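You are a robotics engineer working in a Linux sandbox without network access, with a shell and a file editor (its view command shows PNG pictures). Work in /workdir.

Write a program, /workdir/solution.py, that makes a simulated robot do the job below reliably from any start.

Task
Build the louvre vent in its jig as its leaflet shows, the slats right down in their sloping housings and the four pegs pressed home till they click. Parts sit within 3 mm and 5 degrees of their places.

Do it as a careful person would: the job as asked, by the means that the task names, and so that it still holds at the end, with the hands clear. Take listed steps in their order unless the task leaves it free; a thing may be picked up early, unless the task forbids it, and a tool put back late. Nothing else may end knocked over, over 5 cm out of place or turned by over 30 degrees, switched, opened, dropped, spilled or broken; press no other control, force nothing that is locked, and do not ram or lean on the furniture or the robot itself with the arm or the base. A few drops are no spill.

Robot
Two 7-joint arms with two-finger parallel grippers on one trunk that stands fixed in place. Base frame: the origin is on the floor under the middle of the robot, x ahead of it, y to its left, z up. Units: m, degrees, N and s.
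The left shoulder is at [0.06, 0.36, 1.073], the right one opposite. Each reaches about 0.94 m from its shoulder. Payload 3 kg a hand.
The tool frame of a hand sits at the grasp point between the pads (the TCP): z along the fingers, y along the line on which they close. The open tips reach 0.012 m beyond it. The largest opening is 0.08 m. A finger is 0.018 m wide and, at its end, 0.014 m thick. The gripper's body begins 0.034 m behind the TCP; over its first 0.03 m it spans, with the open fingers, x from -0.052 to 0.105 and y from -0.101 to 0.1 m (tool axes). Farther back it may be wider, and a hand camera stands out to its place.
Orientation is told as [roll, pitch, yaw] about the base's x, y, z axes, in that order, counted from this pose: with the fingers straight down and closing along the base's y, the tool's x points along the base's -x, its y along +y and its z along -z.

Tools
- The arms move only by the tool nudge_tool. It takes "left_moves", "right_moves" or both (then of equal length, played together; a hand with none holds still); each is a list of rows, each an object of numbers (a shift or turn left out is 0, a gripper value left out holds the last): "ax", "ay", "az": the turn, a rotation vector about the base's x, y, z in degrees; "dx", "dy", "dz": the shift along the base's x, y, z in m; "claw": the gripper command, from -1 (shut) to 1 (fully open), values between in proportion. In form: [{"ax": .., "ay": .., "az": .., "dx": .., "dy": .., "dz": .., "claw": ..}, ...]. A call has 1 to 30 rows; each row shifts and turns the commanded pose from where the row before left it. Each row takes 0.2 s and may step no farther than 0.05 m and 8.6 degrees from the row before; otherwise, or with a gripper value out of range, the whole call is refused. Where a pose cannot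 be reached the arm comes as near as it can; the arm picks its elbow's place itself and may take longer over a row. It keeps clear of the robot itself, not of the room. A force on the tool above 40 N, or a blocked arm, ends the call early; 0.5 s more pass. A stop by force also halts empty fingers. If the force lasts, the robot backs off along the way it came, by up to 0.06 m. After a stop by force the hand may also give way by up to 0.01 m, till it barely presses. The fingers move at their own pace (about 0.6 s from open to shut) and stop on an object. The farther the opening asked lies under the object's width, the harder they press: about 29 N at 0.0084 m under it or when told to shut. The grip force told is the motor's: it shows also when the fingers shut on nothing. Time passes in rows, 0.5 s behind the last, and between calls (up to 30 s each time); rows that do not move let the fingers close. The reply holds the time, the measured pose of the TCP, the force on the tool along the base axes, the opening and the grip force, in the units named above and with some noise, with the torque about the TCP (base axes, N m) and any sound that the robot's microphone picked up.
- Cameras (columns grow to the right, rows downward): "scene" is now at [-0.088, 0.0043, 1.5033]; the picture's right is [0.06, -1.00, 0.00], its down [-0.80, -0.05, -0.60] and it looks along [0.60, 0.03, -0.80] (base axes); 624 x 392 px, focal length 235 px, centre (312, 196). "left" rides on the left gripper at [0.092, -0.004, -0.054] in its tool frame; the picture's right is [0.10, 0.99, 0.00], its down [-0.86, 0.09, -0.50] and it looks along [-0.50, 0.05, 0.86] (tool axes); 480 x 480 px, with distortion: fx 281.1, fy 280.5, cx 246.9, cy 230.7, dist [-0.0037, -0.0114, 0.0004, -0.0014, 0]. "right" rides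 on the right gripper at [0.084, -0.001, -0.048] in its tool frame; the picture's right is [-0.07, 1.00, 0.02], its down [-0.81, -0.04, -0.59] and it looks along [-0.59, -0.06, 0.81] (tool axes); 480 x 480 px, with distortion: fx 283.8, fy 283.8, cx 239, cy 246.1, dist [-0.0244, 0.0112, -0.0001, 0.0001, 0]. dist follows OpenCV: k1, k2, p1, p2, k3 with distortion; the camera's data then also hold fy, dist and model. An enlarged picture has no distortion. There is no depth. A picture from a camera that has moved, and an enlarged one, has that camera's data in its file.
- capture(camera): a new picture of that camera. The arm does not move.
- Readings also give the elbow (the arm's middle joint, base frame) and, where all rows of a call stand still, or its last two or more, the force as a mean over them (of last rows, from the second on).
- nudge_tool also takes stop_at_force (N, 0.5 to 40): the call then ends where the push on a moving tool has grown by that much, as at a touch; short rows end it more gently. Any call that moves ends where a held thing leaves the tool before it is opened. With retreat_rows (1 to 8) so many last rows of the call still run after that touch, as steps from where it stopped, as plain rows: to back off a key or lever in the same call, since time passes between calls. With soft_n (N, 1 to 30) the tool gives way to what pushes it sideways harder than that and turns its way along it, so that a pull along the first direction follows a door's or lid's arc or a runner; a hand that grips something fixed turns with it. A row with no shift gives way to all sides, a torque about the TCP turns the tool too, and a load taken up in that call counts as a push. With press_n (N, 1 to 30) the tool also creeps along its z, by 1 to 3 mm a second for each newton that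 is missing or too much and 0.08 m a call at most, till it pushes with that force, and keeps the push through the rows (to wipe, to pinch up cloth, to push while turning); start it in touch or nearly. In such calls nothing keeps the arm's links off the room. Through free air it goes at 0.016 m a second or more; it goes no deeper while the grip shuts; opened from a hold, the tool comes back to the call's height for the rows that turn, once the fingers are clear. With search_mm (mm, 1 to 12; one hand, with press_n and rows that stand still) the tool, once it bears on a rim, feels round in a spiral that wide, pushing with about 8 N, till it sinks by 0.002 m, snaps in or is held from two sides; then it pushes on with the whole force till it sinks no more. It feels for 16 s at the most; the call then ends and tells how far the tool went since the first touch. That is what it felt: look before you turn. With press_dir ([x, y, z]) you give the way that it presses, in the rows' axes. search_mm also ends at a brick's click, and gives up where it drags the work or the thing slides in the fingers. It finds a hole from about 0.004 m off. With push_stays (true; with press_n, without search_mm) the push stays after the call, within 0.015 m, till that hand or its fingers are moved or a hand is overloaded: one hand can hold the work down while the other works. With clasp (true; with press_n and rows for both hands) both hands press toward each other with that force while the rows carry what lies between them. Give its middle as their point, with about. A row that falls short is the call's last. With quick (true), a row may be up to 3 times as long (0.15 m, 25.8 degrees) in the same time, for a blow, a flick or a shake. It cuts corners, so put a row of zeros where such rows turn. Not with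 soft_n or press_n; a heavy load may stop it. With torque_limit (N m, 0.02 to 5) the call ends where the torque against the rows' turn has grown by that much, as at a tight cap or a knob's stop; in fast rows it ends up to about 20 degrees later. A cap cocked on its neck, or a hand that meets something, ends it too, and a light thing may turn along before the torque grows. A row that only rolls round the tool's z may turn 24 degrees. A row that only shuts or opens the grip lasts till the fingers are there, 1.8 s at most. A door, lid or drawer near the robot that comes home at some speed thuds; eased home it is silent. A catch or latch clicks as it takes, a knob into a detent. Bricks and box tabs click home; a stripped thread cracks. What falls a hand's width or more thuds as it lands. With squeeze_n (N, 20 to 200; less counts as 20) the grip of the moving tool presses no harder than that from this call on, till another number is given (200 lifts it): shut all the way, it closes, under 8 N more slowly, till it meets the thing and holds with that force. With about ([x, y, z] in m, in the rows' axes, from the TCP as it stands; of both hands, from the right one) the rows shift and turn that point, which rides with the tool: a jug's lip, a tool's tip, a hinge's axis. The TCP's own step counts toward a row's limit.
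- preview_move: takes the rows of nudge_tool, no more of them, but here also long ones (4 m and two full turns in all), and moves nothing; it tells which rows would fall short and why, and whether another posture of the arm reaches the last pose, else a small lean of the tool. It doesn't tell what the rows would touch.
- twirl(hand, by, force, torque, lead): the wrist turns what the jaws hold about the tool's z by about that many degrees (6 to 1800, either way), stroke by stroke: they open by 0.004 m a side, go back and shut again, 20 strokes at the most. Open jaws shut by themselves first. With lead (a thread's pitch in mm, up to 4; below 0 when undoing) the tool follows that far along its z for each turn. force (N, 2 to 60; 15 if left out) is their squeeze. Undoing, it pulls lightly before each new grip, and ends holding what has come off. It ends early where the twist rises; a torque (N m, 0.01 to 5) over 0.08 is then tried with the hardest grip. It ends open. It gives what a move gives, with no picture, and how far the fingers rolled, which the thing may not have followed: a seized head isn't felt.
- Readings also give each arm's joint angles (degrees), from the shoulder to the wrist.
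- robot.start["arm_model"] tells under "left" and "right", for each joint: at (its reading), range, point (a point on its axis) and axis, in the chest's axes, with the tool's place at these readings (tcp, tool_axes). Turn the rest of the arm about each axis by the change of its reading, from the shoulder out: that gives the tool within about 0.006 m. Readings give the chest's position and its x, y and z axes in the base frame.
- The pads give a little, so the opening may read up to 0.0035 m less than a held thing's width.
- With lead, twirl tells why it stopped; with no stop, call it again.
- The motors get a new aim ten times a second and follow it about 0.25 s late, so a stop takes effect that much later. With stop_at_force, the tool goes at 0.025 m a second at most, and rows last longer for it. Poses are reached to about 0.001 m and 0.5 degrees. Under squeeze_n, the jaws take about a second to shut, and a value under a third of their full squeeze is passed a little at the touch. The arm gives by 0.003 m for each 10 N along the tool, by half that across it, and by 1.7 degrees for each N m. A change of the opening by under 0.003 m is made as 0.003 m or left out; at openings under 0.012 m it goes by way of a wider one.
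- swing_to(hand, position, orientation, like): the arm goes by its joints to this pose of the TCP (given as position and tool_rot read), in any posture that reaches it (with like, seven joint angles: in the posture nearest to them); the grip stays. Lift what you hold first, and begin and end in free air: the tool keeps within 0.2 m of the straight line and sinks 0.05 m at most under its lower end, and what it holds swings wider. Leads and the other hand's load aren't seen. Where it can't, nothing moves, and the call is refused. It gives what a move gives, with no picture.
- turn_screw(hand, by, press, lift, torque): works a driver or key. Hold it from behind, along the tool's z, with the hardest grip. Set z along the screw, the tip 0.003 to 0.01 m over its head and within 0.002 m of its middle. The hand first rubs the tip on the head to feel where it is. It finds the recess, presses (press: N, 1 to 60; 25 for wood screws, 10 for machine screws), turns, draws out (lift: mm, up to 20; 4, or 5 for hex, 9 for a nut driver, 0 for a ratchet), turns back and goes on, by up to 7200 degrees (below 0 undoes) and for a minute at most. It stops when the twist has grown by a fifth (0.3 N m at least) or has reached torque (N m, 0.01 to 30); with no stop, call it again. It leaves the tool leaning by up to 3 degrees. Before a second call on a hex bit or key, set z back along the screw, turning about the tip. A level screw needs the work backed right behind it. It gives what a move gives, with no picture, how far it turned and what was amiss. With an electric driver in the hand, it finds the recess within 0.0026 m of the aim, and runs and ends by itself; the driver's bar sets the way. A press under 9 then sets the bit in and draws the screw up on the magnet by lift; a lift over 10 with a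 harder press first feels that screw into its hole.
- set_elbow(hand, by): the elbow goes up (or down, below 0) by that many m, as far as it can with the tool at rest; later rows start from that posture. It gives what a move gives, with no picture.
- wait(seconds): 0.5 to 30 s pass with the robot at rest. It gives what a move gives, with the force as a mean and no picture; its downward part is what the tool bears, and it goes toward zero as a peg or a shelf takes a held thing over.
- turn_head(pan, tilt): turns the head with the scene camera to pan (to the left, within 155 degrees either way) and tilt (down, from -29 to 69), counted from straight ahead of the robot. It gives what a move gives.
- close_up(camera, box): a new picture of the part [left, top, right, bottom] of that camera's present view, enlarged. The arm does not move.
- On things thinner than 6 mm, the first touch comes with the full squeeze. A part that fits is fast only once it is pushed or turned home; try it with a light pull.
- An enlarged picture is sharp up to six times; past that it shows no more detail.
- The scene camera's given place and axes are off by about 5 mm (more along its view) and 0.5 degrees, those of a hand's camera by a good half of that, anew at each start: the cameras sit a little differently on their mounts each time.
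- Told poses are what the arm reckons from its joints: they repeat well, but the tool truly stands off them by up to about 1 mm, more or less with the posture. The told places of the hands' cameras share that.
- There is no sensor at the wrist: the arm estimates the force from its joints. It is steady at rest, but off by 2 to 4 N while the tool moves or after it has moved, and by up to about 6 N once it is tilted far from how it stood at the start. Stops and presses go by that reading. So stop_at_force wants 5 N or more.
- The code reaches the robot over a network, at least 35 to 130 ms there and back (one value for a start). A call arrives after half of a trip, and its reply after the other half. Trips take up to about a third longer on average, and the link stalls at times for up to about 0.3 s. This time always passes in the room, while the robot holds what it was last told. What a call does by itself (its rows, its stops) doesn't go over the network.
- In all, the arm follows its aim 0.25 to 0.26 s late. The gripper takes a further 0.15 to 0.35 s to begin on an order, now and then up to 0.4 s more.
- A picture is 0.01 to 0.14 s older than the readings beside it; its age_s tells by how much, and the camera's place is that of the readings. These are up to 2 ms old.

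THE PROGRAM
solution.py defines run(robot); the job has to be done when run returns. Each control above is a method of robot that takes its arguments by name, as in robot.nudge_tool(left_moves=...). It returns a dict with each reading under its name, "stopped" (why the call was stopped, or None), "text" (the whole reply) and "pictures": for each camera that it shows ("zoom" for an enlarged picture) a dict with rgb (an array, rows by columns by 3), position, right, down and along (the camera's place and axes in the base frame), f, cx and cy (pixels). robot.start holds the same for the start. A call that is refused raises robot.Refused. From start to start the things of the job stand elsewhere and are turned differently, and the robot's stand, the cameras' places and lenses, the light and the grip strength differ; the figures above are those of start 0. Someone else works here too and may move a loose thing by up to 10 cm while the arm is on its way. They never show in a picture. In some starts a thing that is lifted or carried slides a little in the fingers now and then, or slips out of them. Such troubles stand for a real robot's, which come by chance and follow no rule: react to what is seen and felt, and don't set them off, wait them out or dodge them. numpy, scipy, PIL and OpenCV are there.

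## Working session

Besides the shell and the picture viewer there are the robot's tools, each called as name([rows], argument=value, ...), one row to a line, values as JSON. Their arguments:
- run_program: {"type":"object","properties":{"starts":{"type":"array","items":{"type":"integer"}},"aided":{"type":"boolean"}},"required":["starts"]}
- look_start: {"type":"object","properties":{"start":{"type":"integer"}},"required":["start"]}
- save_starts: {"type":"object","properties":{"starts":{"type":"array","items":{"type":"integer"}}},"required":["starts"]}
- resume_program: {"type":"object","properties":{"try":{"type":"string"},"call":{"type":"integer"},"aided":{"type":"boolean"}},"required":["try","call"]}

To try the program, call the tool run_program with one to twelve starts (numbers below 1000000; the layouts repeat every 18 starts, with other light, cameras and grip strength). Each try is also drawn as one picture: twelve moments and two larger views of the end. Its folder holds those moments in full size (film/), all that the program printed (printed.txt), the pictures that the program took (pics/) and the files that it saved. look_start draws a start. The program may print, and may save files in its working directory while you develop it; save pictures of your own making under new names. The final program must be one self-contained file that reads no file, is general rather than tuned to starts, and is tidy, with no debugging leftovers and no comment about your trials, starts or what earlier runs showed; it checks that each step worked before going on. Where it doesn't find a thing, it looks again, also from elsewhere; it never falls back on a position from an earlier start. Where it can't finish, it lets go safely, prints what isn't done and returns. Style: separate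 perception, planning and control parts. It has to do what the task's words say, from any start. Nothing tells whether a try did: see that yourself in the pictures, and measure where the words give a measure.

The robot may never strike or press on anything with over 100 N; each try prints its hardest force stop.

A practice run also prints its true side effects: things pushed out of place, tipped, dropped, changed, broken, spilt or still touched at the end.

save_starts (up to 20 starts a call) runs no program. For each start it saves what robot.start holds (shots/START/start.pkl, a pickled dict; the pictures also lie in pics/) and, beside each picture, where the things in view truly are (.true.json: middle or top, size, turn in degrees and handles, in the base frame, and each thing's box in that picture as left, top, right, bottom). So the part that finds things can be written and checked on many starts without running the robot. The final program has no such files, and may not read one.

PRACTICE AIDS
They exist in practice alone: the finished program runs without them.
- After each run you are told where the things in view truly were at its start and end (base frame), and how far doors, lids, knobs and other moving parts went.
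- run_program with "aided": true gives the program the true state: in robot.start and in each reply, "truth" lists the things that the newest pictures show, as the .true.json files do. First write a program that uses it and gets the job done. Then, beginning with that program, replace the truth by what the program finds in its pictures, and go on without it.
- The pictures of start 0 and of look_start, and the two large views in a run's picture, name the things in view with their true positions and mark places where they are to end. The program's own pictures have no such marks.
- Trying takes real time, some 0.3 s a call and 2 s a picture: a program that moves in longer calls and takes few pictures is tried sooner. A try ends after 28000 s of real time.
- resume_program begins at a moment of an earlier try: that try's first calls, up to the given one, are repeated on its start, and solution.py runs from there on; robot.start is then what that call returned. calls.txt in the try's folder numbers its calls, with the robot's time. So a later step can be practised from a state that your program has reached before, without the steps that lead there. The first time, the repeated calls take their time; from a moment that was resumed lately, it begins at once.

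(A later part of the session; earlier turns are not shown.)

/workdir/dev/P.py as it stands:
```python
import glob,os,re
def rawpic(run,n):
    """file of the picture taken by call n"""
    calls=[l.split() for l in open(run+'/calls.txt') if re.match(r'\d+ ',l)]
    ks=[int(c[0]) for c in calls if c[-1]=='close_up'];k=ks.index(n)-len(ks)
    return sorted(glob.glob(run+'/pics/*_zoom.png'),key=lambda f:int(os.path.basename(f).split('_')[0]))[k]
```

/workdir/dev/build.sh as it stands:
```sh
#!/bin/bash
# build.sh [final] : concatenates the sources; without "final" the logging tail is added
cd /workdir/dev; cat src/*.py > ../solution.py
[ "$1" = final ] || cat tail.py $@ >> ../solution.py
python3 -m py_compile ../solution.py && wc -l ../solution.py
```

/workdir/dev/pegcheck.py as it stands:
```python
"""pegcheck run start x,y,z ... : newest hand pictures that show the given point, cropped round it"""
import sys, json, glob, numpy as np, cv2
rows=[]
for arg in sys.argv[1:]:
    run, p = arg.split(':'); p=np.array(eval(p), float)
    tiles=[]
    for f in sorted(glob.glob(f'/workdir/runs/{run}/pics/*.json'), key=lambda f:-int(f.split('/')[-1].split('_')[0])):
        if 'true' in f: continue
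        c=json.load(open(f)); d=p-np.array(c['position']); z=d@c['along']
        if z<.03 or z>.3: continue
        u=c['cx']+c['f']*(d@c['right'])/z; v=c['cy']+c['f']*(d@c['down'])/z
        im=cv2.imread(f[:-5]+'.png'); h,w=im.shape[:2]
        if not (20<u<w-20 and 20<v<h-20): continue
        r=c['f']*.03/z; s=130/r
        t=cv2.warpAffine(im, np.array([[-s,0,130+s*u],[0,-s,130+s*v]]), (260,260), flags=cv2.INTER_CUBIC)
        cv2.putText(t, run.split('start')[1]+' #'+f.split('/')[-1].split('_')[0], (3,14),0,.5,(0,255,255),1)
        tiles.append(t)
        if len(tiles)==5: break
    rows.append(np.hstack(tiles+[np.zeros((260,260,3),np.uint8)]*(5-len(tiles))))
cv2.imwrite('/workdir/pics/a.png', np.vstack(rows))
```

```bash
cd /workdir && cp solution.py runs/solution_058.py && cp -r dev/src runs/src_058 && sed -i 's/len(tiles)==5/len(tiles)==4/; s/(5-len(tiles))/(4-len(tiles))/; s#^cv2.imwrite.*#rows+=[rows[0]*0]*(len(rows)%2); cv2.imwrite("/workdir/pics/a.png", cv2.resize(np.vstack([np.hstack(rows[i:i+2]) for i in range(0,len(rows),2)]),None,fx=.65,fy=.65,interpolation=cv2.INTER_AREA))#' dev/pegcheck.py && python3 dev/pegcheck.py 058_start3614:0.528,0.206,0.763 058_start3617:0.678,0.211,0.781 058_start3618:0.628,0.183,0.770 058_start3619:0.625,0.261,0.769 058_start540003:0.508,0.385,0.765 058_start540005:0.480,0.205,0.779 058_start540012:0.681,0.368,0.772
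```

```text
(no output)
```

View /workdir/pics/a.png

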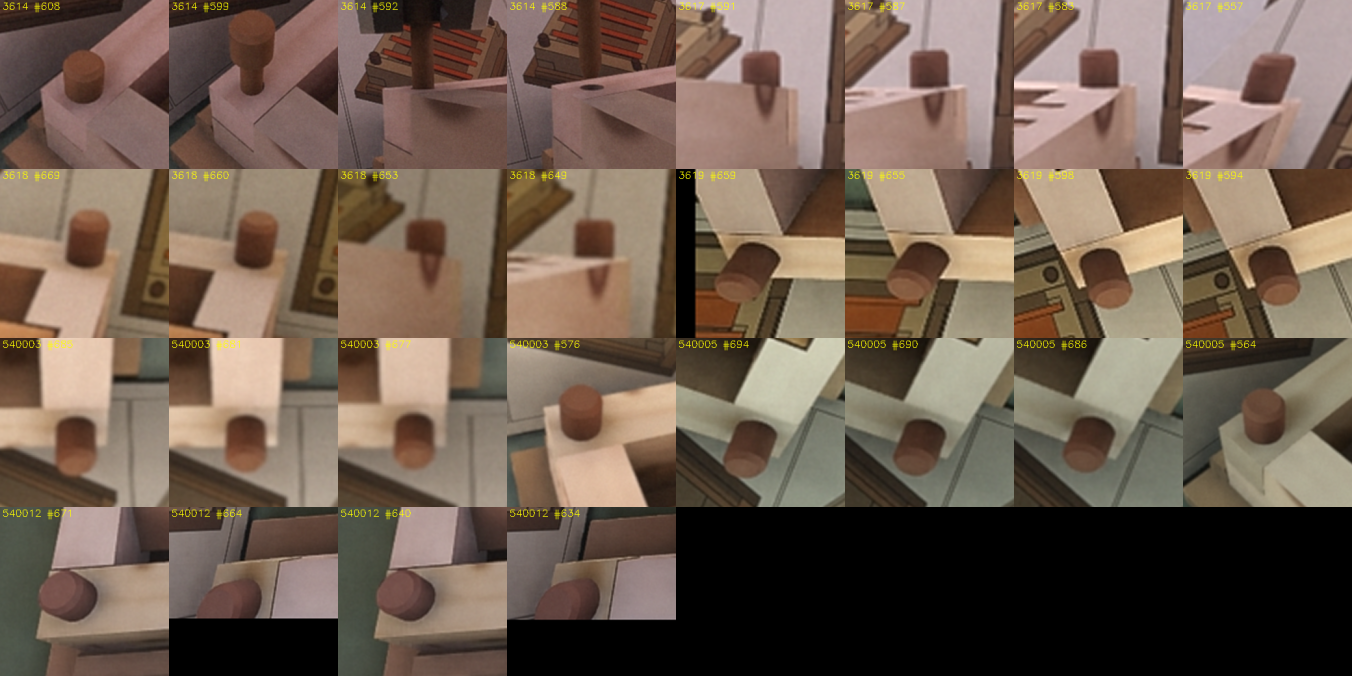

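View /workdir/runs/058_start3616/film.png

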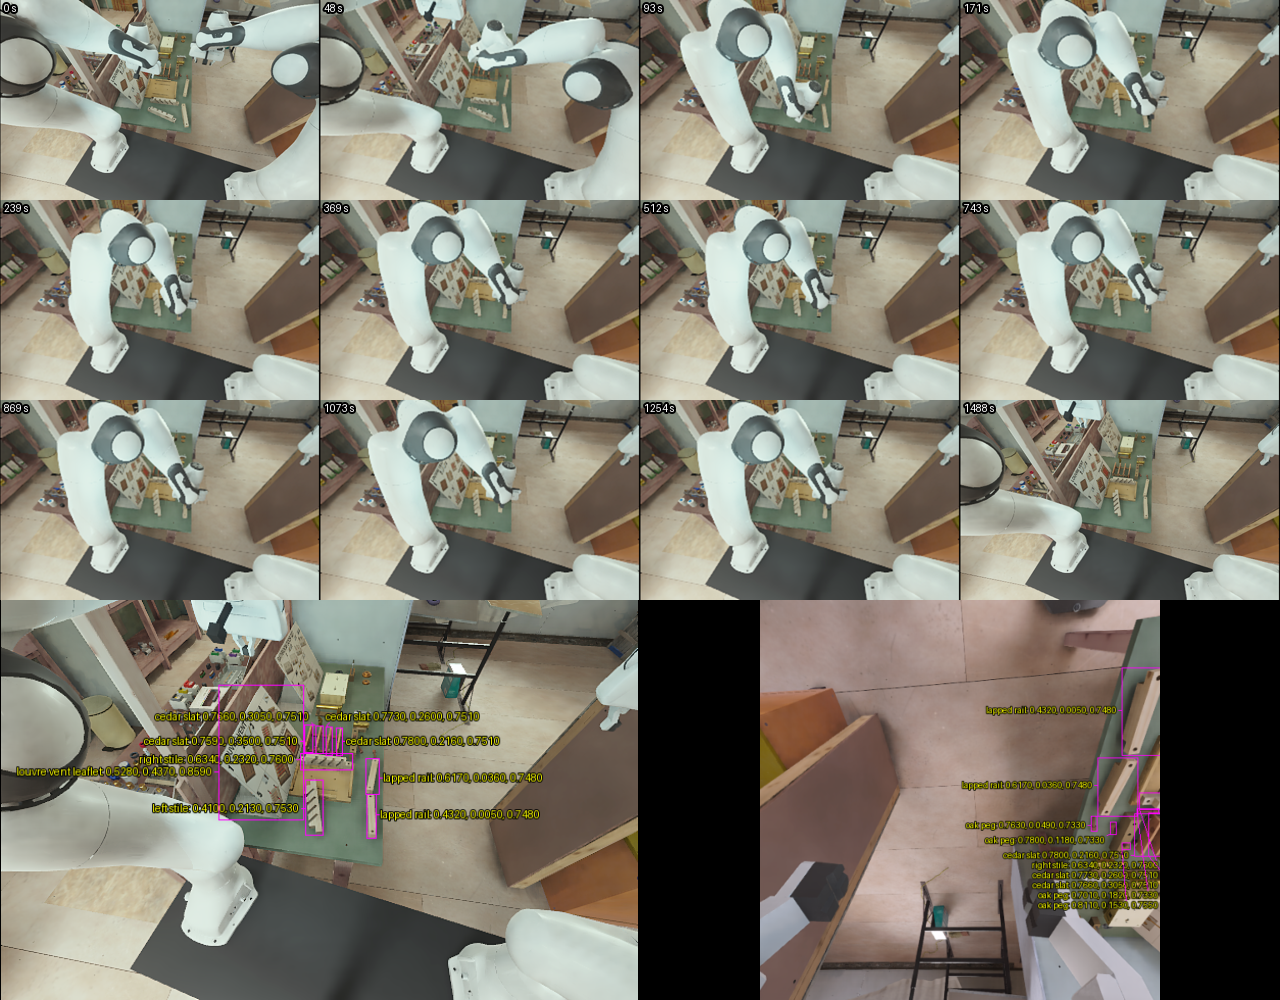

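```bash
cd /workdir && sed -n 1,205p dev/src/e_planning.py
```

```text
@dataclass(eq=False)
class Grip:
    """The tool's pose in a part's frame. Only a firm grip will do for bringing the part into its seat."""
    pose: np.ndarray
    width: float
    cost: float = 0.0
    firm: bool = True
    askew: 'Grip' = None        # how the fingers come down, if the part isn't square to them till they shut

    @property
    def approach(self):
        return self.askew or self

    def centred(self, held):
        """A part's pose in the tool frame, once the pads have squared it up between them."""
        closing, middle = (held @ self.pose)[:3, 1], (held @ self.pose)[:3, 3]
        return twist(np.r_[0, 0, 0, np.cross(closing, Y)]) @ shift(-Y * middle[1]) @ held


@dataclass(eq=False)
class Landing:
    """Where a part is brought: into a seat, `rise` short of its end; to a free spot; or behind a peg, to rake it."""
    pose: np.ndarray
    way: np.ndarray
    cost: float = 0.0
    rise: float = 0.0
    seat: Seat = None
    exit: np.ndarray = None     # how the hand gets clear before it rises, where a finger is under the part
    raked: Thing = None
    stroke: np.ndarray = None

    @property
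    def hover(self):
        """How far before the end of its way the part is first held."""
        return max(self.seat.depth + 25 * MM, 50 * MM) if self.seat else HOVER


@dataclass(eq=False)
class Move:
    """One part taken from where it is to a landing, with the arm's postures over both places."""
    cost: float
    arm: 'Arm'
    thing: Thing
    grip: Grip
    landing: Landing
    over_part: np.ndarray
    over_landing: np.ndarray
    track: np.ndarray = None    # shifts along the bench, if the part is swept there and not carried


HOVER = 0.07            # over a part, for the last look at it
PRESS_HOVER = 0.045     # before a part that is to be pressed home
EASE = 4.5 * MM         # the least opening over a part's width
WIDE = 0.08
PITCHES = (-16, 0, 12, 20, 28, 38)


def cheapest(moves):
    return min(filter(None, moves), key=lambda move: move.cost, default=None)


def downward(closing, pitch):
    """A tool that points down and closes along this line; a pitch above zero lifts its camera."""
    x = unit(np.cross(closing, -Z))
    return frame(np.column_stack([x, closing, np.cross(x, closing)])) @ turn(Y, pitch)


def low_point(tool):
    """The middle of that part of the fingertips which comes nearest to the bench, in the tool frame."""
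    return np.array([-9 * MM * np.clip(2 * tool[2, 0], -1, 1), 0, TIP])


def grips_at(thing, closing, spot, depth, width, pitches, cost, firm, skew=None, span=None):
    """Grips with the fingertips `depth` below a spot. Turned by `skew`, the fingers straddle `span`."""
    grips, upward = [], unit(Z - closing * closing[2])
    for flip, pitch in itertools.product((1, -1), pitches):
        square = downward(closing * flip, pitch)
        tool = square if skew is None else skew @ square
        under = np.abs(upward @ tool[:3, :3]) @ (9 * MM, width / 2, TIP - 3 * MM)
        pads = inverse(thing.pose) @ shift(spot + upward * (under - depth))
        held, first = (pads @ turned @ shift(-3 * MM * Z) for turned in (square, tool))
        lean = (pitch / (90 if thing.shape.name == 'peg' and firm else 35)) ** 2
        grips.append(Grip(held, width, cost + lean, firm, None if skew is None else Grip(first, span)))
    return grips


def pinch(peg, tool, spot):
    """The grip of fingers that come down to the bench astride a lying peg, turned like `tool`; None if they'd miss.

    As they shut they turn the peg square to them, unless they have it between its ends.
    """
    u, axis, middle = peg.shape.unit, peg.pose[:3, 2], peg.pose[:3, 3]
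    surface, spine = apply(peg.pose, peg.shape.points), middle + np.outer(np.arange(-24, 25, 2) * u, axis)
    pose, span = shift(spot) @ tool @ shift(-low_point(tool)), 14 * u
    for _ in range(2):
        under = np.abs(tool[2, :3]) @ (9 * MM, (span + EASE) / 2 + 14 * MM, TIP)
        pose[2, 3] = middle[2] - 5.9 * u + 0.6 * MM + under
        x, y, z = apply(inverse(pose), surface).T
        between = y[(np.abs(x) < 10.5 * MM) & (z < TIP + MM)]
        if not len(between):
            return None
        pose, span = pose @ shift(Y * (between.min() + between.max()) / 2), np.ptp(between)
    x, _, z = apply(inverse(pose), spine).T
    gripped = np.flatnonzero((np.abs(x) < 8 * MM) & (z < TIP - MM))
    if len(gripped) < 3:
        return None
    skew = np.degrees(np.arcsin(np.clip(axis @ tool[:3, 1], -1, 1)))
    approach = Grip(inverse(peg.pose) @ pose, np.ceil(span / (2 * MM)) * 2 * MM)
    if len(gripped) == len(spine):
        return Grip(approach.pose, 50 * u, 1 + ((90 - abs(skew)) / 10) ** 2, False, approach)
    if abs(skew) > 48 or (abs(skew) > 35 and gripped[0] == 0):
        return None
    pivot = spine[gripped].mean(0)
    square = shift(pivot) @ turn(unit(np.cross(axis, tool[:3, 1])), skew) @ shift(-pivot) @ pose
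    width = (14 if gripped[-1] > 17 else 8) * u
    return Grip(inverse(peg.pose) @ square, width, (skew / 28) ** 2 + 6 / len(gripped), False, approach)


def peg_grips(peg, effort):
    """A peg is taken by its head; where it lies cramped or far out, with any pinch that gets it."""
    u, axes, middle = peg.shape.unit, peg.pose[:3, :3].T, peg.pose[:3, 3]
    head = middle + axes[2] * 17.5 * u
    if abs(axes[2, 2]) > 0.7:
        top, width = (head, 14 * u) if axes[2, 2] > 0 else (2 * middle - head, 8 * u)
        for degrees in range(0, 180, 15):
            yield from grips_at(peg, turn(Z, degrees)[:3, 1] @ axes, top, 5 * u, width, (-20, 0, 20, 40), 0, True)
        return
    across, depth = unit(np.cross(axes[2], Z)), 7.6 * u - 1.3 * MM
    for over in (0, 4):
        yield from grips_at(peg, across, head + axes[2] * over * MM, depth, 14 * u, (-15, 0, 15, 30, 42),
                            over / 4, True)
    turns = ([()], [range(0, 360, 15), PITCHES, (-6, 0, 6)],
             [range(0, 360, 5), (-8, 4, 12, 16, 20, 24, 28, 33, 38, 45), (-10, -5, 0, 5, 10)])[effort]
    for yaw, pitch, roll in itertools.product(*turns):
        tool = turn(Z, yaw) @ turn(np.cross(across, Z), roll) @ downward(across, pitch)
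        spots = [axes[2] * place * u for place in (22, 16, 6, -4, -12, -18)]
        if 75 <= yaw % 180 <= 105:
            spots = [across * aside * MM for aside in (-6, -3, 0, 3, 6)]
        for grip in filter(None, (pinch(peg, tool, middle + spot) for spot in spots)):
            grip.cost += (pitch / 45) ** 2 + abs(roll) / 10
            yield grip


def bar_grips(bar, effort):
    """A stile, rail or slat is taken by its sides; where it stands cramped, also with the hand leaning over."""
    shape, axes, middle = bar.shape, bar.pose[:3, :3].T, bar.pose[:3, 3]
    along, half = axes[shape.half.argmax()], shape.half.max()
    thick = shape.half.sum() - half - shape.half[bar.across]
    places = [(k * 11 * shape.unit, abs(k) <= 4) for k in range(-5, 6)]
    if 'stile' not in shape.name or bar.fallen:
        places += [(end * (half + over * MM), False) for end in (1, -1) for over in (-6, 0, 4)]
    ways = [(depth, 0, 0.4 * rank)
            for rank, depth in enumerate({'slat': (15, 11), 'rail': (18, 10)}.get(shape.name, [20]))]
    ways += [(10, roll, 1.5 + abs(roll) / 6) for roll in (-13, -7, 7, 13, -19, -3, 3, 19)[:4 * effort]]
    for (offset, firm), (depth, roll, cost) in itertools.product(places, ways):
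        spot, width = middle + along * offset, 2 * shape.half[bar.across]
        if abs(offset) > half - 0.01 and bar.across == 2:
            spot, width = spot + axes[2] * shape.solid.poses[0, 2, 3], 2 * shape.solid.halves[0, 2]
        yield from grips_at(bar, axes[bar.across], spot, min(depth * MM - thick, thick - 1.3 * MM), width,
                            (-24, -12, 0, 12, 24, 36), cost + (offset / 0.05) ** 2, firm,
                            turn(along, roll) if roll else None, width + abs(roll) / 5 * MM)


def grips_for(thing, effort=0):
    """Ways to take a part as it lies; with an effort of 1 or 2, more and more awkward ones as well."""
    return list((peg_grips if thing.shape.name == 'peg' else bar_grips)(thing, effort))


def touches_behind(thing, direction, hand, level):
    """Ways to set the shut fingertips just behind a part, to push it this way."""
    across, behind = np.cross(Z, direction), thing.pose[:3, 3] - direction * (thing.shape.half.max() + 0.03)
    tools, costs = [], []
    for degrees, pitch in itertools.product(range(0, 360, 15), (*PITCHES, 44)):
        tool = turn(Z, degrees) @ downward(across, pitch)
        tool = shift(behind) @ tool @ shift(-low_point(tool))
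        tool[2, 3] = level + 1.3 * MM + np.abs(tool[2, :3]) @ (9 * MM, 0, TIP)
        breadth = np.abs(across @ tool[:3, :2]) @ (9 * MM - abs(pitch) / 6 * MM, 14 * MM) - 2 * MM
        for aside in np.linspace(-1, 1, 7) if breadth > 0 else ():
            tools.append(shift(across * aside * breadth) @ tool)
            costs.append((pitch / 40) ** 2 + 2 * aside ** 2 + 3 * abs(np.sin(np.radians(2 * degrees))))
    tools = np.array(tools)
    for _ in range(6):
        gaps = hand.gaps(tools, thing.solid)
        tools[:, :3, 3] += np.outer(gaps - 1.5 * MM, direction)
    return [Grip(inverse(thing.pose) @ tool, 0.0, cost, False)
            for tool, cost, gap in zip(tools, costs, gaps) if 0 < gap < 5 * MM]


def track_for(thing, direction, obstacles):
    """The shifts of a part that is swept this way; it gives way sideways to what it brushes, and stops at the rest."""
    swerves = np.outer((0, 1, -1, 2, -2, 3, -3, 4, -4), np.cross(Z, direction)) * (5 if thing.fallen else 1) * MM
    raised, track = shift(Z * 1.5 * MM) @ thing.pose, [np.zeros(3)]
    least = min(thing.shape.core.gaps(raised, obstacles)[0] - 0.5 * MM, MM)
    for _ in range(11 if thing.pose[2, 2] < 0.7 else 7):
        onward = track[-1] + direction * 0.012 + swerves
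        free = thing.shape.core.gaps(shifted(raised, onward), obstacles) > least
        if not free.any():
            break
        track.append(onward[free.argmax()])
    return np.array(track)


class Raking:
    """Foresees how a lying peg gives way to the foot of an upright rail or peg, which is drawn along the bench.
```

```bash
cd /workdir && sed -n 300,660p dev/src/e_planning.py; cat dev/RS; cat dev/D; grep -n "^def " dev/lib.py
```

```text
                           for step in (Z * 0.02, *np.linspace(0, stroke, 7))], axis=0)
            landings = [Landing(pose, Z, cost - 500 * gap - 200 * gain, raked=self.peg, stroke=stroke)
                        for pose, cost, gap in zip(poses, costs, gaps) if gap > MM]
            if landings:
                yield landings


def landings_in(seat, jig):
    """Ways to leave a part in its seat. Where the hand has no room, the part goes the last of the way by itself."""
    ways = {'slat': [(0, rise) for rise in (3, 8, 13, 18, 23)], 'peg': [(0, 18), (0, 24)],
            'rail': [(0, 0), (0, 5), (0, 9), (0, 13), (0, 16), (1.5, 16), (3, 16), (4, 17), (6, 17)]}
    landings = []
    for lean, rise in ways.get(seat.shape.name, [(0, 0)]):
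        pivot = seat.pose[:3, 3] + (Z * 20 - seat.open_side * 11) * seat.shape.unit
        leaning = shift(pivot) @ turn(np.cross(seat.open_side, Z), lean) @ shift(-pivot)
        pose = jig @ leaning @ shift(seat.way * rise * seat.shape.unit) @ seat.pose
        landings += [Landing(pose @ twin, jig[:3, :3] @ seat.way, rise / 25 + (lean / 3.3) ** 2,
                             rise * seat.shape.unit, seat)
                     for twin in seat.twins()]
    return landings


class Planner:
    """Chooses arms, grips, postures and paths. It moves nothing."""

    def __init__(self, bench, arms):
        self.bench, self.arms, self.rakes_left = bench, arms, 14

    def other(self, arm):
        return self.arms[1 - self.arms.index(arm)]

    def tall(self, arm):
        """What the arm's links can meet: the tall things, and the other arm in its parking place."""
        other = self.other(arm)
        poses, centres, radii = other.kinematics.forward(other.parking)
        links = Boxes(shifted(np.eye(4), centres[0]), np.outer(radii, (0.85, 0.85, 0.85)))
        return self.bench.tall() + links + Boxes(poses[0] @ shift((0.03, 0, -0.06)), (0.09, 0.1, 0.075))

    def link_gaps(self, arm, joints, tall):
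        _, centres, radii = arm.kinematics.forward(joints)
        over_floor = centres[..., 2] - self.bench.jig.pose[2, 3] + 0.12
        laden = BENCH.moved(shift(Z * 0.05) @ self.bench.jig.pose)
        return (np.minimum((tall + laden).distance_to(centres), over_floor) - radii).min(1)

    def postures(self, arm, poses, like=None):
        """The best posture for each tool pose, and its cost (infinite where there is none)."""
        costs, best = np.full(len(poses), np.inf), np.zeros((len(poses), 7))
        index, joints = arm.kinematics.solutions(poses, 5 if len(poses) > 5 else 1.5)
        strain = arm.kinematics.strain(joints) + (0 if like is None else (((joints - like) / 25) ** 2).sum(1))
        order = np.lexsort((strain, index))
        index, joints, strain, tall = index[order], joints[order], strain[order], self.tall(arm)
        rank = np.arange(len(index)) - np.searchsorted(index, index)
        for batch in (rank == 0, (rank % 2 == 1) & (rank < 40)):
            tried = np.flatnonzero(batch & (strain < costs[index]) & ((strain < 9) | (like is not None)))
            gaps = self.link_gaps(arm, joints[tried], tall)
            total = strain[tried] + np.where(gaps > 0.008, 2 * np.maximum(0, 1 - gaps / 0.05) ** 2, np.inf)
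            np.minimum.at(costs, index[tried], total)
            winners = tried[total == costs[index[tried]]]
            best[index[winners]] = joints[winners]
        return costs, best

    def hand_gaps(self, hand, poses, way, obstacles):
        """The hand's least gap to the obstacles as it comes to each pose against `way`; below zero it can't."""
        lowest = (hand.corners().reshape(-1, 3) @ poses[:, 2, :3].T).min(0) + poses[:, 2, 3]
        jig = self.bench.jig.pose
        gaps = np.where(lowest > jig[2, 3] - 2 * MM, 6 * MM, -1.0)
        beyond = (inverse(jig) @ poses)[:, 1, 3] < FRONT
        if beyond.any():
            gaps[beyond] = np.maximum(gaps[beyond], hand.gaps(poses[beyond], BENCH.moved(jig), 0.012) - 6 * MM)
        for back in (0, 0.012, 0.026, 0.045, 0.07):
            free = np.flatnonzero(gaps > -MM)
            if len(free):
                moved = shift(way * back) @ poses[free]
                gaps[free] = np.minimum(gaps[free], hand.gaps(moved, obstacles, 6 * MM))
        return gaps + MM

    def access(self, arm, poses, openings, way, obstacles):
        """The cost of bringing the hand to each pose, and the posture there."""
        costs, joints = np.full(len(poses), np.inf), np.zeros((len(poses), 7))
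        gaps, openings = np.zeros(len(poses)), np.broadcast_to(openings, len(poses))
        for opening in np.unique(openings):
            same = openings == opening
            gaps[same] = self.hand_gaps(arm.hand(opening), poses[same], way, obstacles)
        free = gaps > 0
        if free.any():
            costs[free], joints[free] = self.postures(arm, poses[free])
        for miss in arm.misses:
            apart = np.linalg.norm(((poses - miss) * (1, 1, 1, 40))[:, :3], axis=(1, 2))
            costs += 3 * np.maximum(0, 1 - apart)
        return costs + 4 * (1 - gaps / (7 * MM)) ** 2, joints

    def grip_costs(self, arm, grips, places, way, obstacles):
        """`access` for every place of a part (rows) with every grip (columns)."""
        poses = (np.reshape(places, (-1, 1, 4, 4)) @ np.reshape([g.pose for g in grips], (-1, 4, 4))).reshape(-1, 4, 4)
        openings = np.tile([g.width + EASE for g in grips], len(places))
        costs, joints = self.access(arm, poses, openings, way, obstacles.near(places[0][:3, 3], 0.24))
        return costs.reshape(len(places), len(grips)), joints.reshape(len(places), len(grips), 7)

    def backed_off(self, arm, joints, vector):
        """The nearest posture with the tool shifted, or None."""
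        costs, found = self.postures(arm, shift(vector) @ arm.kinematics.forward(joints)[0], joints)
        return found[0] if np.isfinite(costs[0]) and np.abs(found[0] - joints).max() < 45 else None

    def takings_with(self, grips, thing, obstacles, keep=50):
        """For each arm, the best of these grips with which it can take the part: (arm, grips, costs, postures)."""
        result = []
        for arm in self.arms:
            (costs,), (joints,) = self.grip_costs(arm, [g.approach for g in grips], [thing.pose], thing.way, obstacles)
            costs = costs + [g.cost for g in grips] + (0 if arm.at_work else 0.3) + arm.handicap
            chosen = [i for rank, i in enumerate(np.argsort(costs))
                      if np.isfinite(costs[i]) and (rank < keep or arm.can_guide(thing.shape, grips[i]))][:170]
            if chosen:
                result.append((arm, [grips[i] for i in chosen], costs[chosen], joints[chosen]))
        return result

    def takings(self, thing, obstacles, most=2):
        """`takings_with` the plain grips or, where none of them is easy, with the awkward ones too."""
        for effort, enough in enumerate((3, 9, np.inf)[:most + 1]):
            result = self.takings_with(grips_for(thing, effort), thing, obstacles)
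            if any(costs[0] < enough for _, _, costs, _ in result):
                break
        return result

    def landing_costs(self, arm, shape, grips, landings, obstacles):
        """`grip_costs` for landings that differ only in the part's pose."""
        first, poses = landings[0], np.array([landing.pose for landing in landings])
        costs, joints = self.grip_costs(arm, grips, poses, first.way, obstacles)
        for share in (0.3, 0.65, 1) if first.raked and np.isfinite(costs).any() else ():
            costs = np.maximum(costs, self.grip_costs(arm, grips, shift(first.stroke * share) @ poses, Z, obstacles)[0])
        if first.seat:
            costs[:, [not arm.can_guide(shape, grip) for grip in grips]] = np.inf
        return costs + [[landing.cost] for landing in landings], joints

    def best_move(self, thing, takings, landings, obstacles):
        """The cheapest move of a part to one of the landings, which all come in the same way; or None."""
        best, way = None, landings[0].way
        for arm, grips, take_costs, take_joints in takings:
            costs, joints = self.landing_costs(arm, thing.shape, grips, landings, obstacles)
            swings = np.abs(joints - take_joints)
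            costs += take_costs + swings.max(2) / 400 + (swings[..., :3].max(2) / 130) ** 4
            for flat in np.argsort(costs, axis=None)[:8]:
                row, column = divmod(flat, len(grips))
                if costs[row, column] >= (best.cost if best else np.inf):
                    break
                landing = landings[row]
                over_part = self.backed_off(arm, take_joints[column], thing.way * HOVER)
                over_landing = self.backed_off(arm, joints[row, column], way * (landing.hover - landing.rise))
                if over_part is not None and over_landing is not None:
                    best = Move(costs[row, column], arm, thing, grips[column], landing, over_part, over_landing)
        return best

    def free_spots(self, thing, obstacles):
        """Groups of poses in which the part can be put down, a group for each spot, roomy and near ones first."""
        shape, jig, groups = thing.shape, self.bench.jig.pose, []
        rest = max(shape.rests[-1:] + shape.odd_rests * thing.fallen, key=lambda rest: rest[2, :3] @ thing.pose[2, :3])
        spots = np.array(list(itertools.product(np.arange(-0.28, 0.27, 0.02), np.arange(-0.19, 0.08, 0.02))))
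        if shape.name == 'peg':
            spots = spots[(spots[:, 0] > -0.25) & (spots[:, 1] > -0.18)]
        poses = jig @ planar(np.array([(x, y, k * np.pi / 4) for x, y in spots for k in range(8)])) @ rest
        gaps = shape.solid.gaps(poses, obstacles + thing.solid, 0.04)
        room = (gaps * (gaps > 0.014) * self.bench.bears(shape, poses)).reshape(-1, 8) / 0.04
        away = np.linalg.norm(poses[::8, :3, 3] - thing.pose[:3, 3], axis=1)
        merit = np.where(room.any(1), room.max(1) + room.mean(1) - 2 * away, -np.inf)
        while len(groups) < 10 and np.isfinite(merit.max()):
            best = merit.argmax()
            groups.append(poses.reshape(-1, 8, 4, 4)[best, room[best] > 0])
            merit[np.linalg.norm(spots - spots[best], axis=1) < 0.05] = -np.inf
        return groups

    def move_to_right(self, thing, obstacles):
        """A move that gives a fallen bar a quarter turn: held by one end, it is set down over the bench's edge."""
        shape, jig = thing.shape, self.bench.jig.pose
        length = shape.half.argmax()
        rests = shape.odd_rests[:2] if thing.pose[2, 2] < -0.7 else shape.rests[-1:]
        if shape.name == 'slat':
            rests = rests + [rests[0] @ turn(X, 180)]
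        places = [(x, FRONT + shape.half[length] - overhang, (k + (length == 0) / 2) * np.pi)
                  for x in np.arange(-0.26, 0.2, 0.04) for overhang in (0.038, 0.05) for k in (0, 1)]
        poses = np.concatenate([jig @ planar(np.array(places)) @ rest for rest in rests])
        landings = [Landing(pose, Z, 0.02 / gap, exit=jig[:3, 1] * -0.05)
                    for pose, gap in zip(poses, shape.solid.gaps(poses, obstacles)) if gap > 6 * MM]
        grips = [grip for grip in grips_for(thing) if abs(grip.pose[length, 3]) > 0.8 * shape.half[length]]
        takings = self.takings_with(grips, thing, obstacles, len(grips))
        return self.best_move(thing, takings, landings, obstacles) if landings else None

    def move_for_new_grip(self, thing, takings, landings, obstacles):
        """The cheapest move to a free spot from which the part can then be guided to one of the landings; or None."""
        groups = self.free_spots(thing, obstacles)
        if not groups or not takings:
            return None
        onward = []
        for arm in self.arms:
            grips = [grip for grip in grips_for(Thing(thing.shape, groups[0][0])) if arm.can_guide(thing.shape, grip)]
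            costs = self.landing_costs(arm, thing.shape, grips, landings, obstacles)[0].min(0) + [g.cost for g in grips]
            chosen = np.argsort(costs)[:8]
            onward.append((arm, [grips[i] for i in chosen], costs[chosen]))
        takings, moves = [(arm, *(column[:16] for column in rest)) for arm, *rest in takings], []
        for poses in groups if any(np.isfinite(costs[0]) for *_, costs in onward) else ():
            later = 1 + np.min([(self.grip_costs(arm, chosen, poses, Z, obstacles)[0] + costs).min(1)
                                for arm, chosen, costs in onward], axis=0)
            move = self.best_move(thing, takings, [Landing(pose, Z, cost) for pose, cost in zip(poses, later)],
                                  obstacles)
            moves += [move] if move else []
            if len(moves) == 4:
                break
        return cheapest(moves)

    def is_clear(self, seat, without):
        """Whether no loose part lies in the way into the seat."""
        path = self.bench.jig.pose @ shifted(seat.pose, np.outer(np.arange(6) * 0.01, seat.way))
        loose = sum((thing.solid for thing in self.bench.loose if thing not in without), Boxes())
        return seat.shape.solid.gaps(path, loose).min() > 3.5 * MM

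    def move_toward(self, seats, ignored=()):
        """The best next move for one of the seats, as if the ignored things weren't there; or None."""
        moves, tried = [], []
        for thing in self.bench.loose:
            fitting = [seat for seat in seats if seat.shape is thing.shape and self.is_clear(seat, [thing, *ignored])]
            if fitting and thing not in ignored:
                obstacles = self.bench.obstacles([thing, *ignored])
                if thing.fallen:
                    moves.append(self.move_to_right(thing, obstacles))
                    continue
                landings = landings_in(fitting[0], self.bench.jig.pose)
                tried.append((thing, self.takings(thing, obstacles), landings, obstacles))
                moves.append(self.best_move(*tried[-1]))
        if not any(move and move.cost < 7 for move in moves):
            moves += [self.move_for_new_grip(*case) for case in tried]
        return cheapest(moves)

    def move_on(self, move, held, seat=None):
        """A move for a part as it is held now: into the seat or, without one, to a free spot; or None."""
        takings = [(move.arm, [Grip(inverse(held), move.grip.width)], np.zeros(1), move.arm.joints[None])]
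        if not seat:
            return self.move_aside(move.thing, takings)
        return self.best_move(move.thing, takings, landings_in(seat, self.bench.jig.pose), self.bench.obstacles())

    def move_aside(self, thing, takings=None):
        """The cheapest move of a part to a free spot; or None."""
        obstacles = self.bench.obstacles([thing])
        takings = self.takings(thing, obstacles) if takings is None else takings
        moves = [self.best_move(thing, takings, [Landing(pose, Z) for pose in poses], obstacles)
                 for poses in self.free_spots(thing, obstacles)[:6]]
        return cheapest(moves)

    def hardship(self, thing, obstacles):
        """What it costs to take a part or, if it can't be taken, a figure that grows with its distance."""
        away = min(np.linalg.norm(thing.pose[:3, 3] - arm.kinematics.shoulder) for arm in self.arms)
        return min((costs[0] for _, _, costs, _ in self.takings(thing, obstacles, 1)), default=20 + 200 * away)

    def sweep(self, thing):
        """A move without a grip: the fingertips slide the part along the bench to a better place. Or None."""
        obstacles, level, options = self.bench.obstacles([thing]), thing.shape.core.moved(thing.pose).bottom(), []
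        along, worthwhile = thing.pose[:3, thing.shape.half.argmax()], self.hardship(thing, obstacles) - 3
        for degrees in range(0, 360, 30 if thing.pose[2, 2] < 0.7 else 180) if abs(along[2]) < 0.3 else ():
            direction = unit(apply(turn(Z, degrees), along) * (1, 1, 0))
            track, sweeps = track_for(thing, direction, obstacles), {}
            path = shifted(thing.pose, track)
            path = path[:1 + np.cumprod(self.bench.bears(thing.shape, path, 0.02)[1:]).sum()]
            for arm in self.arms if len(path) > 2 else ():
                touches = touches_behind(thing, direction, arm.hand(0), level)
                costs, joints = self.grip_costs(arm, touches, path[:1], Z, obstacles)
                costs = costs[0] + [touch.cost + 3 * (1 - abs(direction @ along)) for touch in touches]
                chosen = [i for i in np.argsort(costs)[:60] if np.isfinite(costs[i])]
                onward = np.maximum.accumulate(
                    self.grip_costs(arm, [touches[i] for i in chosen], path, Z, obstacles)[0])
                for k, totals in enumerate(costs[chosen] + onward - onward[0]) if chosen else ():
                    best = chosen[totals.argmin()]
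                    over = self.backed_off(arm, joints[0, best], Z * HOVER)
                    if k > 1 and over is not None and np.isfinite(totals.min()):
                        move = Move(totals.min(), arm, thing, touches[best], Landing(path[k], Z), over, over,
                                    track[1:k + 1])
                        sweeps[k] = cheapest([move, sweeps.get(k)])
            for k in sorted(sweeps)[::-3]:
                later = self.hardship(Thing(thing.shape, path[k]), obstacles)
                sweeps[k].cost += later
                options += [sweeps[k]] if later < worthwhile else []
        return cheapest(options)

    def rake(self, raker, seat):
        """A move that rakes an awkward peg out with this part, before the part goes into its seat; or None."""
        bench, shoulders = self.bench, np.array([arm.kinematics.shoulder for arm in self.arms])
        pegs = [thing for thing in bench.parts_for(bench.steps[-1]) if thing is not raker]
        obstacles = bench.obstacles([raker])
        afterward = bench.obstacles([raker, *pegs]) + raker.shape.solid.moved(bench.jig.pose @ seat.pose)
        awkward = [peg for peg in pegs if self.rakes_left and self.hardship(peg, afterward) > 7]
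        for peg in awkward if raker.shape.name == 'rail' or awkward == pegs else ():
            around = bench.obstacles([raker, peg])
            raking = Raking(peg, raker.shape, bench.jig.pose, around + raker.solid, shoulders)
            choices = list(itertools.islice(raking.landings(around), 90)) if abs(peg.pose[2, 2]) < 0.3 else []
            choices = choices[:10] + choices[10::4]
            takings = self.takings_with(grips_for(raker), raker, obstacles, 170)
            move = cheapest(itertools.islice(filter(None, (self.best_move(raker, takings, landings, obstacles)
                                                           for landings in choices)), 6))
            if not move or move.cost - move.landing.cost > 14:
                regrips = (self.move_for_new_grip(raker, takings, landings, obstacles) for landings in choices)
                move = cheapest([move, next(filter(None, regrips), None)])
            if move:
                self.rakes_left -= 1
                return move
        return None

    def make_room(self, seats, bound):
        """A move that clears another part off, if the seats can then be served for less than `bound`; or None."""
        wanted = self.bench.parts_for(seats)
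        places = [t.pose for t in wanted] + [self.bench.jig.pose @ seat.pose for seat in seats]
        for thing in sorted(self.bench.loose, key=lambda t: min(distance(t.pose, place) for place in places))[:8]:
            then = thing not in wanted and self.move_toward(seats, [thing])
            aside = then and then.cost < bound and (self.move_aside(thing) or self.sweep(thing))
            if aside:
                return aside
        return None

    def next_move(self, seats):
        """A move toward one of the seats or, where there is no good one, a move that makes way for it; or None."""
        move = self.move_toward(seats)
        if not move:
            wanted = self.bench.parts_for(seats)
            return (self.make_room(seats, np.inf) or cheapest(self.move_aside(t) for t in wanted if t.fallen)
                    or cheapest(map(self.sweep, wanted)))
        kind = move.thing.shape.name
        if kind == 'peg' and not move.landing.seat:
            return cheapest([move, move.cost > 12 and self.sweep(move.thing)])
        last_raker = move.landing.seat and (kind == 'peg' or (kind == 'rail' and len(seats) == 1))
        return (last_raker and self.rake(move.thing, move.landing.seat)
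                or kind != 'peg' and move.cost > 10 and self.make_room(seats, move.cost - 3) or move)

    def opening_for(self, arm, pose, width, way, obstacles):
        """The widest useful opening for which the fingers have room at this pose."""
        gaps = {extra: self.hand_gaps(arm.hand(width + extra), pose[None], way, obstacles)[0]
                for extra in (14 * MM, 10 * MM, 7 * MM, EASE)}
        return width + next(extra for extra, gap in gaps.items() if gap >= min(gaps[EASE], 3 * MM) - 0.1 * MM)

    def pressing(self, seat):
        """Where shut fingertips press a part home: (arm, tool pose when it is home, posture before the press)."""
        home, way = self.bench.jig.pose @ seat.pose, self.bench.jig.pose[:3, :3] @ seat.way
        top = home @ shift(Z * seat.shape.half[2]) @ turn(X, 180)
        leans = [(0, X)] + [(degrees, axis) for degrees in (-12, 12) for axis in (X, Y)]
        cases = list(itertools.product(range(0, 360, 15 if seat.shape.name == 'peg' else 90), leans))
        poses = np.array([top @ turn(Z, about) @ turn(axis, lean) @ shift(-Z * TIP) for about, (lean, axis) in cases])
        options = []
        for arm in self.arms:
            costs, joints = self.access(arm, poses, 0.0, way, self.bench.obstacles([seat.thing]))
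            costs += [abs(lean) / 6 + (0 if arm.at_work else 2) + arm.handicap for _, (lean, _) in cases]
            options += [(costs[i], arm, poses[i], joints[i]) for i in np.argsort(costs)[:4] if np.isfinite(costs[i])]
        for _, arm, pose, joints in sorted(options, key=lambda option: option[0]):
            before = self.backed_off(arm, joints, way * PRESS_HOVER)
            if before is not None:
                return arm, pose, before
        raise Setback(f'no hand can press the {seat.name}')

    def viewpoint(self, arm, target, reach, headings=range(0, 360, 30), pitches=(0, 15, 30), without=()):
        """The easiest posture that aims the hand's camera at a point from `reach` away: (cost, posture)."""
        poses = []
        for degrees, pitch in itertools.product(headings, pitches):
            tool = downward((self.bench.jig.pose @ turn(Z, degrees))[:3, 1], pitch)
            poses.append(shift(target - apply(tool @ arm.camera, Z * reach)) @ tool)
        costs, joints = self.access(arm, np.array(poses), WIDE, Z * 0, self.bench.obstacles().grown(0.02))
        cover, lifted = self.bench.cover(without), np.array([target + Z * 2 * MM])
        costs += [6 * cover.hide(lifted, (pose @ arm.camera)[:3, 3])[0] for pose in poses]
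        return costs.min() + arm.handicap, joints[costs.argmin()]
#!/usr/bin/env python3
# RS run n [test.py] : builds solution.py for resume_program at call n (state sNNN.pkl); test.py may define test(b)
import sys,re,pickle,base64,zlib,subprocess,numpy as np
run,n=sys.argv[1],int(sys.argv[2])
st=pickle.load(open('/workdir/shots/%d/start.pkl'%(int(re.search(r'start(\d+)',run).group(1))%18),'rb'))
st={k:st[k] for k in st if k!='truth'}
for p in st['pictures'].values(): p['rgb']=np.zeros_like(p['rgb'])
s=pickle.load(open('/workdir/runs/%s/s%03d.pkl'%(run,n),'rb'))
if 'start' in s:
    st={**s['start'],'pictures':{k:{**p,'rgb':st['pictures'][k]['rgb']} for k,p in s['start']['pictures'].items()}}
blob=base64.b64encode(zlib.compress(pickle.dumps((st,s))))
open('/tmp/rs.py','w').write('''
def test(b):
    for step in itertools.islice(iter(b.bench.open_step, []), 14): b.work_through(step)
def run(robot):
    import pickle,base64,zlib
    st,s=pickle.loads(zlib.decompress(base64.b64decode(%r)))
    class Proxy:
        start=st
        def __getattr__(self,k): return getattr(robot,k)
    b=Builder(Proxy()); b.rig.readings.update(s['readings']); b.rig.readings.update(robot.start); b.rig.head_mount=s['head']
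    for a,(m,p,w,br) in zip(b.arms,s['arms']): a.mount,a.parking,a.at_work,a.bracket=m,p,w,br
    B=b.bench=Bench(s['jig'],s['scale']); sh={x.shape.name:x.shape for x in B.seats}
    B.loose=[Thing(sh[n],p) for n,p in s['loose']]
    for x,p,d in zip(B.seats,s['placed'],s['done']):
        x.thing=None if p is None else Thing(x.shape,p); x.done=d
    for n,(h,p) in s['fix'].items():
        if n=='leaflet': B.leaflet=Thing(leaflet_shape(h[0]/MM),p)
        elif 'comb' not in n: B.holders.append(Thing(next(x for x in B.holder_shapes if x.name==n.strip()),p))
    if not B.holding('rack'): B.holders+=[Thing(next(x for x in B.holder_shapes if x.name=='rack'),B.jig.pose@shift((.2145-.05*B.scale,.029,0)))]
    B.clutter=Boxes(*s['clutter']); B.relief=s.get('relief',np.nan); b.planner=Planner(B,b.arms); _S['n']=%d; _S['b']=B
    try: test(b)
    except Setback as e: print('Stopped',e)
    finally: _flush()
    print('left',sum(not x.done for x in B.seats))
'''%(blob,n)+(open(sys.argv[3]).read() if len(sys.argv)>3 else ''))
subprocess.run(['/workdir/dev/build.sh','/tmp/rs.py'])
import os
print('call',n-sum(int(m)<n for m in re.findall(r'#(\d+) \w+ was refused',open('/workdir/runs/%s/log.txt'%run).read())) if run<'030' else n)
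#!/bin/bash
# D layouts.. : dry runs (planner only), two at a time
printf '%s\n' "$@" | OMP_NUM_THREADS=1 OPENBLAS_NUM_THREADS=1 xargs -P2 -I{} bash -c 'echo "t=time.time();import io,contextlib
o=io.StringIO()
with contextlib.redirect_stdout(o): dry(first(newest({})))
print({},\"%ds\"%(time.time()-t),o.getvalue().strip())" | /workdir/dev/R'
5:def pic(f):
7:def draw(view,sights,im=None,col=(255,0,255)):
14:def sheet(ims,cols,out='/workdir/pics/a.png',h=None):
22:def state(f,start=None):
38:def plot(b,k=900,extra=()):
48:def last(run): return sorted(glob.glob('/workdir/runs/%s/s*.pkl'%run),key=lambda f:int(f.split('/s')[-1][:-4]))[-1]
49:def show(f,only=None):
54:def first(run): return sorted(glob.glob('/workdir/runs/%s/s*.pkl'%run),key=lambda f:int(f.split('/s')[-1][:-4]))[0]
55:def newest(s): return [os.path.basename(d) for d in sorted(glob.glob('/workdir/runs/*_start*')) if int(d.split('start')[-1].split('_')[0])%18==s and glob.glob(d+'/s0*.pkl')][-1]
57:def dry(f,verbose=False):
91:def zoomplot(b,k=2000,extra=(),x=(.13,.43),y=(-.2,.1)):
93:def V(run,n): return cv2.imread('/workdir/runs/%s/v%03d.jpg'%(run,n))
94:def S(run,n): return '/workdir/runs/%s/s%03d.pkl'%(run,n)
95:def hview(run,n,b=None):
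104:def sview(run,n,b):
116:def combs(b):
127:def truth(run,n,word,b):
130:def desc(B,t):
132:def refind(run,n,word,head=True,sn=None):
141:def cands(b,v,word,k=5):
145:def pegstate(L,keep=2):
151:def tools(run,n0,n1,i):
156:def railstate(f,pegs=None):
162:def rakeinfo(b,m):
```

```bash
cd /workdir && dev/build.sh && sed -n 1,90p dev/lib.py
```

```text
2634 ../solution.py
import sys; sys.path.insert(0,"/workdir/dev")
import glob,json,time,pickle,sys
for _f in sorted(glob.glob('/workdir/dev/src/*.py')): exec(compile(open(_f).read(),_f,'exec'))
np.set_printoptions(precision=3,suppress=True,linewidth=170)
def pic(f):
    p=json.load(open(f[:-3]+'json'));p['rgb']=cv2.imread(f)[...,::-1].copy();return p
def draw(view,sights,im=None,col=(255,0,255)):
    im=np.clip(view.image,0,255).astype(np.uint8)[...,::-1].copy() if im is None else im
    for s in sights:
        if len(s.shown)==0: continue
        for q in view.project(apply(s.pose,s.shape.points[s.shown])): cv2.circle(im,tuple((q*16).astype(int)),10,col,-1,cv2.LINE_AA,4)
        cv2.putText(im,'%s %.2f'%(s.shape.name[:4],s.score),tuple(view.project(s.pose[:3,3]).astype(int)),0,.4,(0,255,255),1)
    return im
def sheet(ims,cols,out='/workdir/pics/a.png',h=None):
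    if h: ims=[cv2.resize(i,None,fx=h/i.shape[0],fy=h/i.shape[0],interpolation=cv2.INTER_AREA) for i in ims]
    H=max(i.shape[0] for i in ims);W=max(i.shape[1] for i in ims);M=np.zeros((-(-len(ims)//cols)*H,cols*W,3),np.uint8)
    for k,i in enumerate(ims): M[k//cols*H:,k%cols*W:][:i.shape[0],:i.shape[1]]=i
    cv2.imwrite(out,M)
from P import rawpic
class FakeRobot:
    class Refused(Exception): pass
def state(f,start=None):
    """Builder from a saved state"""
    import re
    s=pickle.load(open(f,'rb')); start=start or re.search(r'start(\d+)',f).group(1)
    r=FakeRobot(); r.start=pickle.load(open('/workdir/shots/%d/start.pkl'%(int(start)%18),'rb'))
    b=Builder(r); b.rig.readings.update(s['readings']); b.rig.head_mount=s['head']
    for a,(m,p,w,br) in zip(b.arms,s['arms']): a.mount,a.parking,a.at_work,a.bracket=m,p,w,br
    B=b.bench=Bench(s['jig'],s['scale']); sh={x.shape.name:x.shape for x in B.seats}
    B.loose=[Thing(sh[n],p) for n,p in s['loose']]
    for x,p,d in zip(B.seats,s['placed'],s['done']):
        x.thing=None if p is None else Thing(x.shape,p); x.done=d
    for n,(h,p) in s['fix'].items():
        if n=='leaflet': B.leaflet=Thing(leaflet_shape(h[0]/MM),p)
        elif 'comb' not in n: B.holders.append(Thing(next(x for x in B.holder_shapes if x.name==n.strip()),p))
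    B.relief=s.get('relief',np.nan)
    B.clutter=Boxes(*s['clutter']); b.planner=Planner(B,b.arms); return b
def plot(b,k=900,extra=()):
    B=b.bench; im=np.full((int(.46*k),int(.8*k),3),255,np.uint8); H=inverse(B.jig.pose)
    def box(bx,col,fill=False):
        for c in bx.moved(H).corners():
            q=cv2.convexHull(((c[:,:2]*(1,-1)+(.33,.2))*k).astype(np.int32)); cv2.fillPoly(im,[q],col) if fill else cv2.polylines(im,[q],True,col)
    for i in range(len(B.clutter.poses)): g=int(225-B.clutter.halves[i,2]*4000); box(B.clutter[[i]],(g,g,g),True)
    for t in B.things(): box(t.solid,(0,0,255) if t in B.loose else (0,120,0))
    box(BENCH.moved(B.jig.pose),(0,0,0))
    for e in extra: box(e,(255,0,0))
    return im
def last(run): return sorted(glob.glob('/workdir/runs/%s/s*.pkl'%run),key=lambda f:int(f.split('/s')[-1][:-4]))[-1]
def show(f,only=None):
    b=state(f);B=b.bench;P=b.planner;H=inverse(B.jig.pose)
    if only is not None: B.loose=[t for t in B.loose if abs((H@t.pose)[0,3]-only)<.012]
    t0=time.time();m=P.next_move(B.open_seats());print('%.1fs'%(time.time()-t0),m and (m.thing.shape.name,m.arm.side,float(round(m.cost,1)),float(round(m.grip.width*1000)),(H@m.thing.pose)[:2,3],(H@m.landing.pose)[:2,3]))
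    return b,m
def first(run): return sorted(glob.glob('/workdir/runs/%s/s*.pkl'%run),key=lambda f:int(f.split('/s')[-1][:-4]))[0]
def newest(s): return [os.path.basename(d) for d in sorted(glob.glob('/workdir/runs/*_start*')) if int(d.split('start')[-1].split('_')[0])%18==s and glob.glob(d+'/s0*.pkl')][-1]
import os
def dry(f,verbose=False):
    """plans the whole job from a saved state, moving things by decree"""
    b=state(f);B=b.bench;P=b.planner;H=inverse(B.jig.pose);out=[];R=b.rig.readings
    B.find_leaflet(sview(f.split('/')[-2],int(f.split('/s')[-1][:-4]),b));B.leaflet.pose=B.leaflet.pose@shift(-Y*float(os.environ.get('NEAR',0))*MM)
    def swing(arm,s,e): R[arm.side+'_joint angles']=e
    Arm.swing=swing
    old=P.route
    def route(*a):
        t=time.time();p=old(*a)
        if time.time()-t>2 or not p or len(p)>2: out.append('<%s%d %.0fs>'%('B'*(len(a)>3),len(p or []),time.time()-t))
        return p
    P.route=route
    for a in b.arms: a.parking=P.parking(a);swing(a,0,a.parking);a.at_work=False
    out.append('park %.2f'%b.arms[0].kinematics.forward(b.arms[0].parking)[0][0,1,3])
    try:
      for k in range(int(os.environ.get('K',30))):
        seats=B.open_seats()
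        if not seats or not B.parts_for(seats): break
        m=P.next_move(seats)
        if not m: out.append('NO WAY %s'%[((H@t.pose)[:2,3]*1000).round().tolist() for t in B.parts_for(seats)]);break
        a=m.arm;out.append('%s%s%s%.0f'%(a.side[0].upper(),m.thing.shape.name.split()[-1][:2],'' if m.landing.seat else '/' if m.landing.raked else '>' if m.track is None else '~',m.cost))
        if verbose: print(out[-1],(H@m.thing.pose)[:2,3],(H@m.landing.pose)[:2,3],m.grip.pose[:3,3],m.landing.rise)
        R[a.side+'_finger_gap']=.08;b.bring(a,m.over_part)
        if m.grip.width:
            R[a.side+'_finger_gap']=m.grip.width;B.loose.remove(m.thing);b.move,b.held=m,inverse(m.grip.pose);b.bring(a,m.over_landing);b.move=None
            if not m.landing.seat: B.loose.append(m.thing)
        if m.landing.raked: m.landing.raked.pose=shift(m.landing.stroke-unit(m.landing.stroke)*.005)@m.landing.raked.pose;continue
        m.thing.pose=m.landing.pose
        s=m.landing.seat
        if s:
            m.thing.pose=B.jig.pose@s.pose;s.thing=m.thing;a,_,j=P.pressing(s);b.bring(a,j);s.done=True
      for a in b.arms: b.park(a)
    except Setback as e: out.append('SETBACK %s'%e)
    print(' '.join(out),'| left',sum(not s.done for s in B.seats),flush=True);return b
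```

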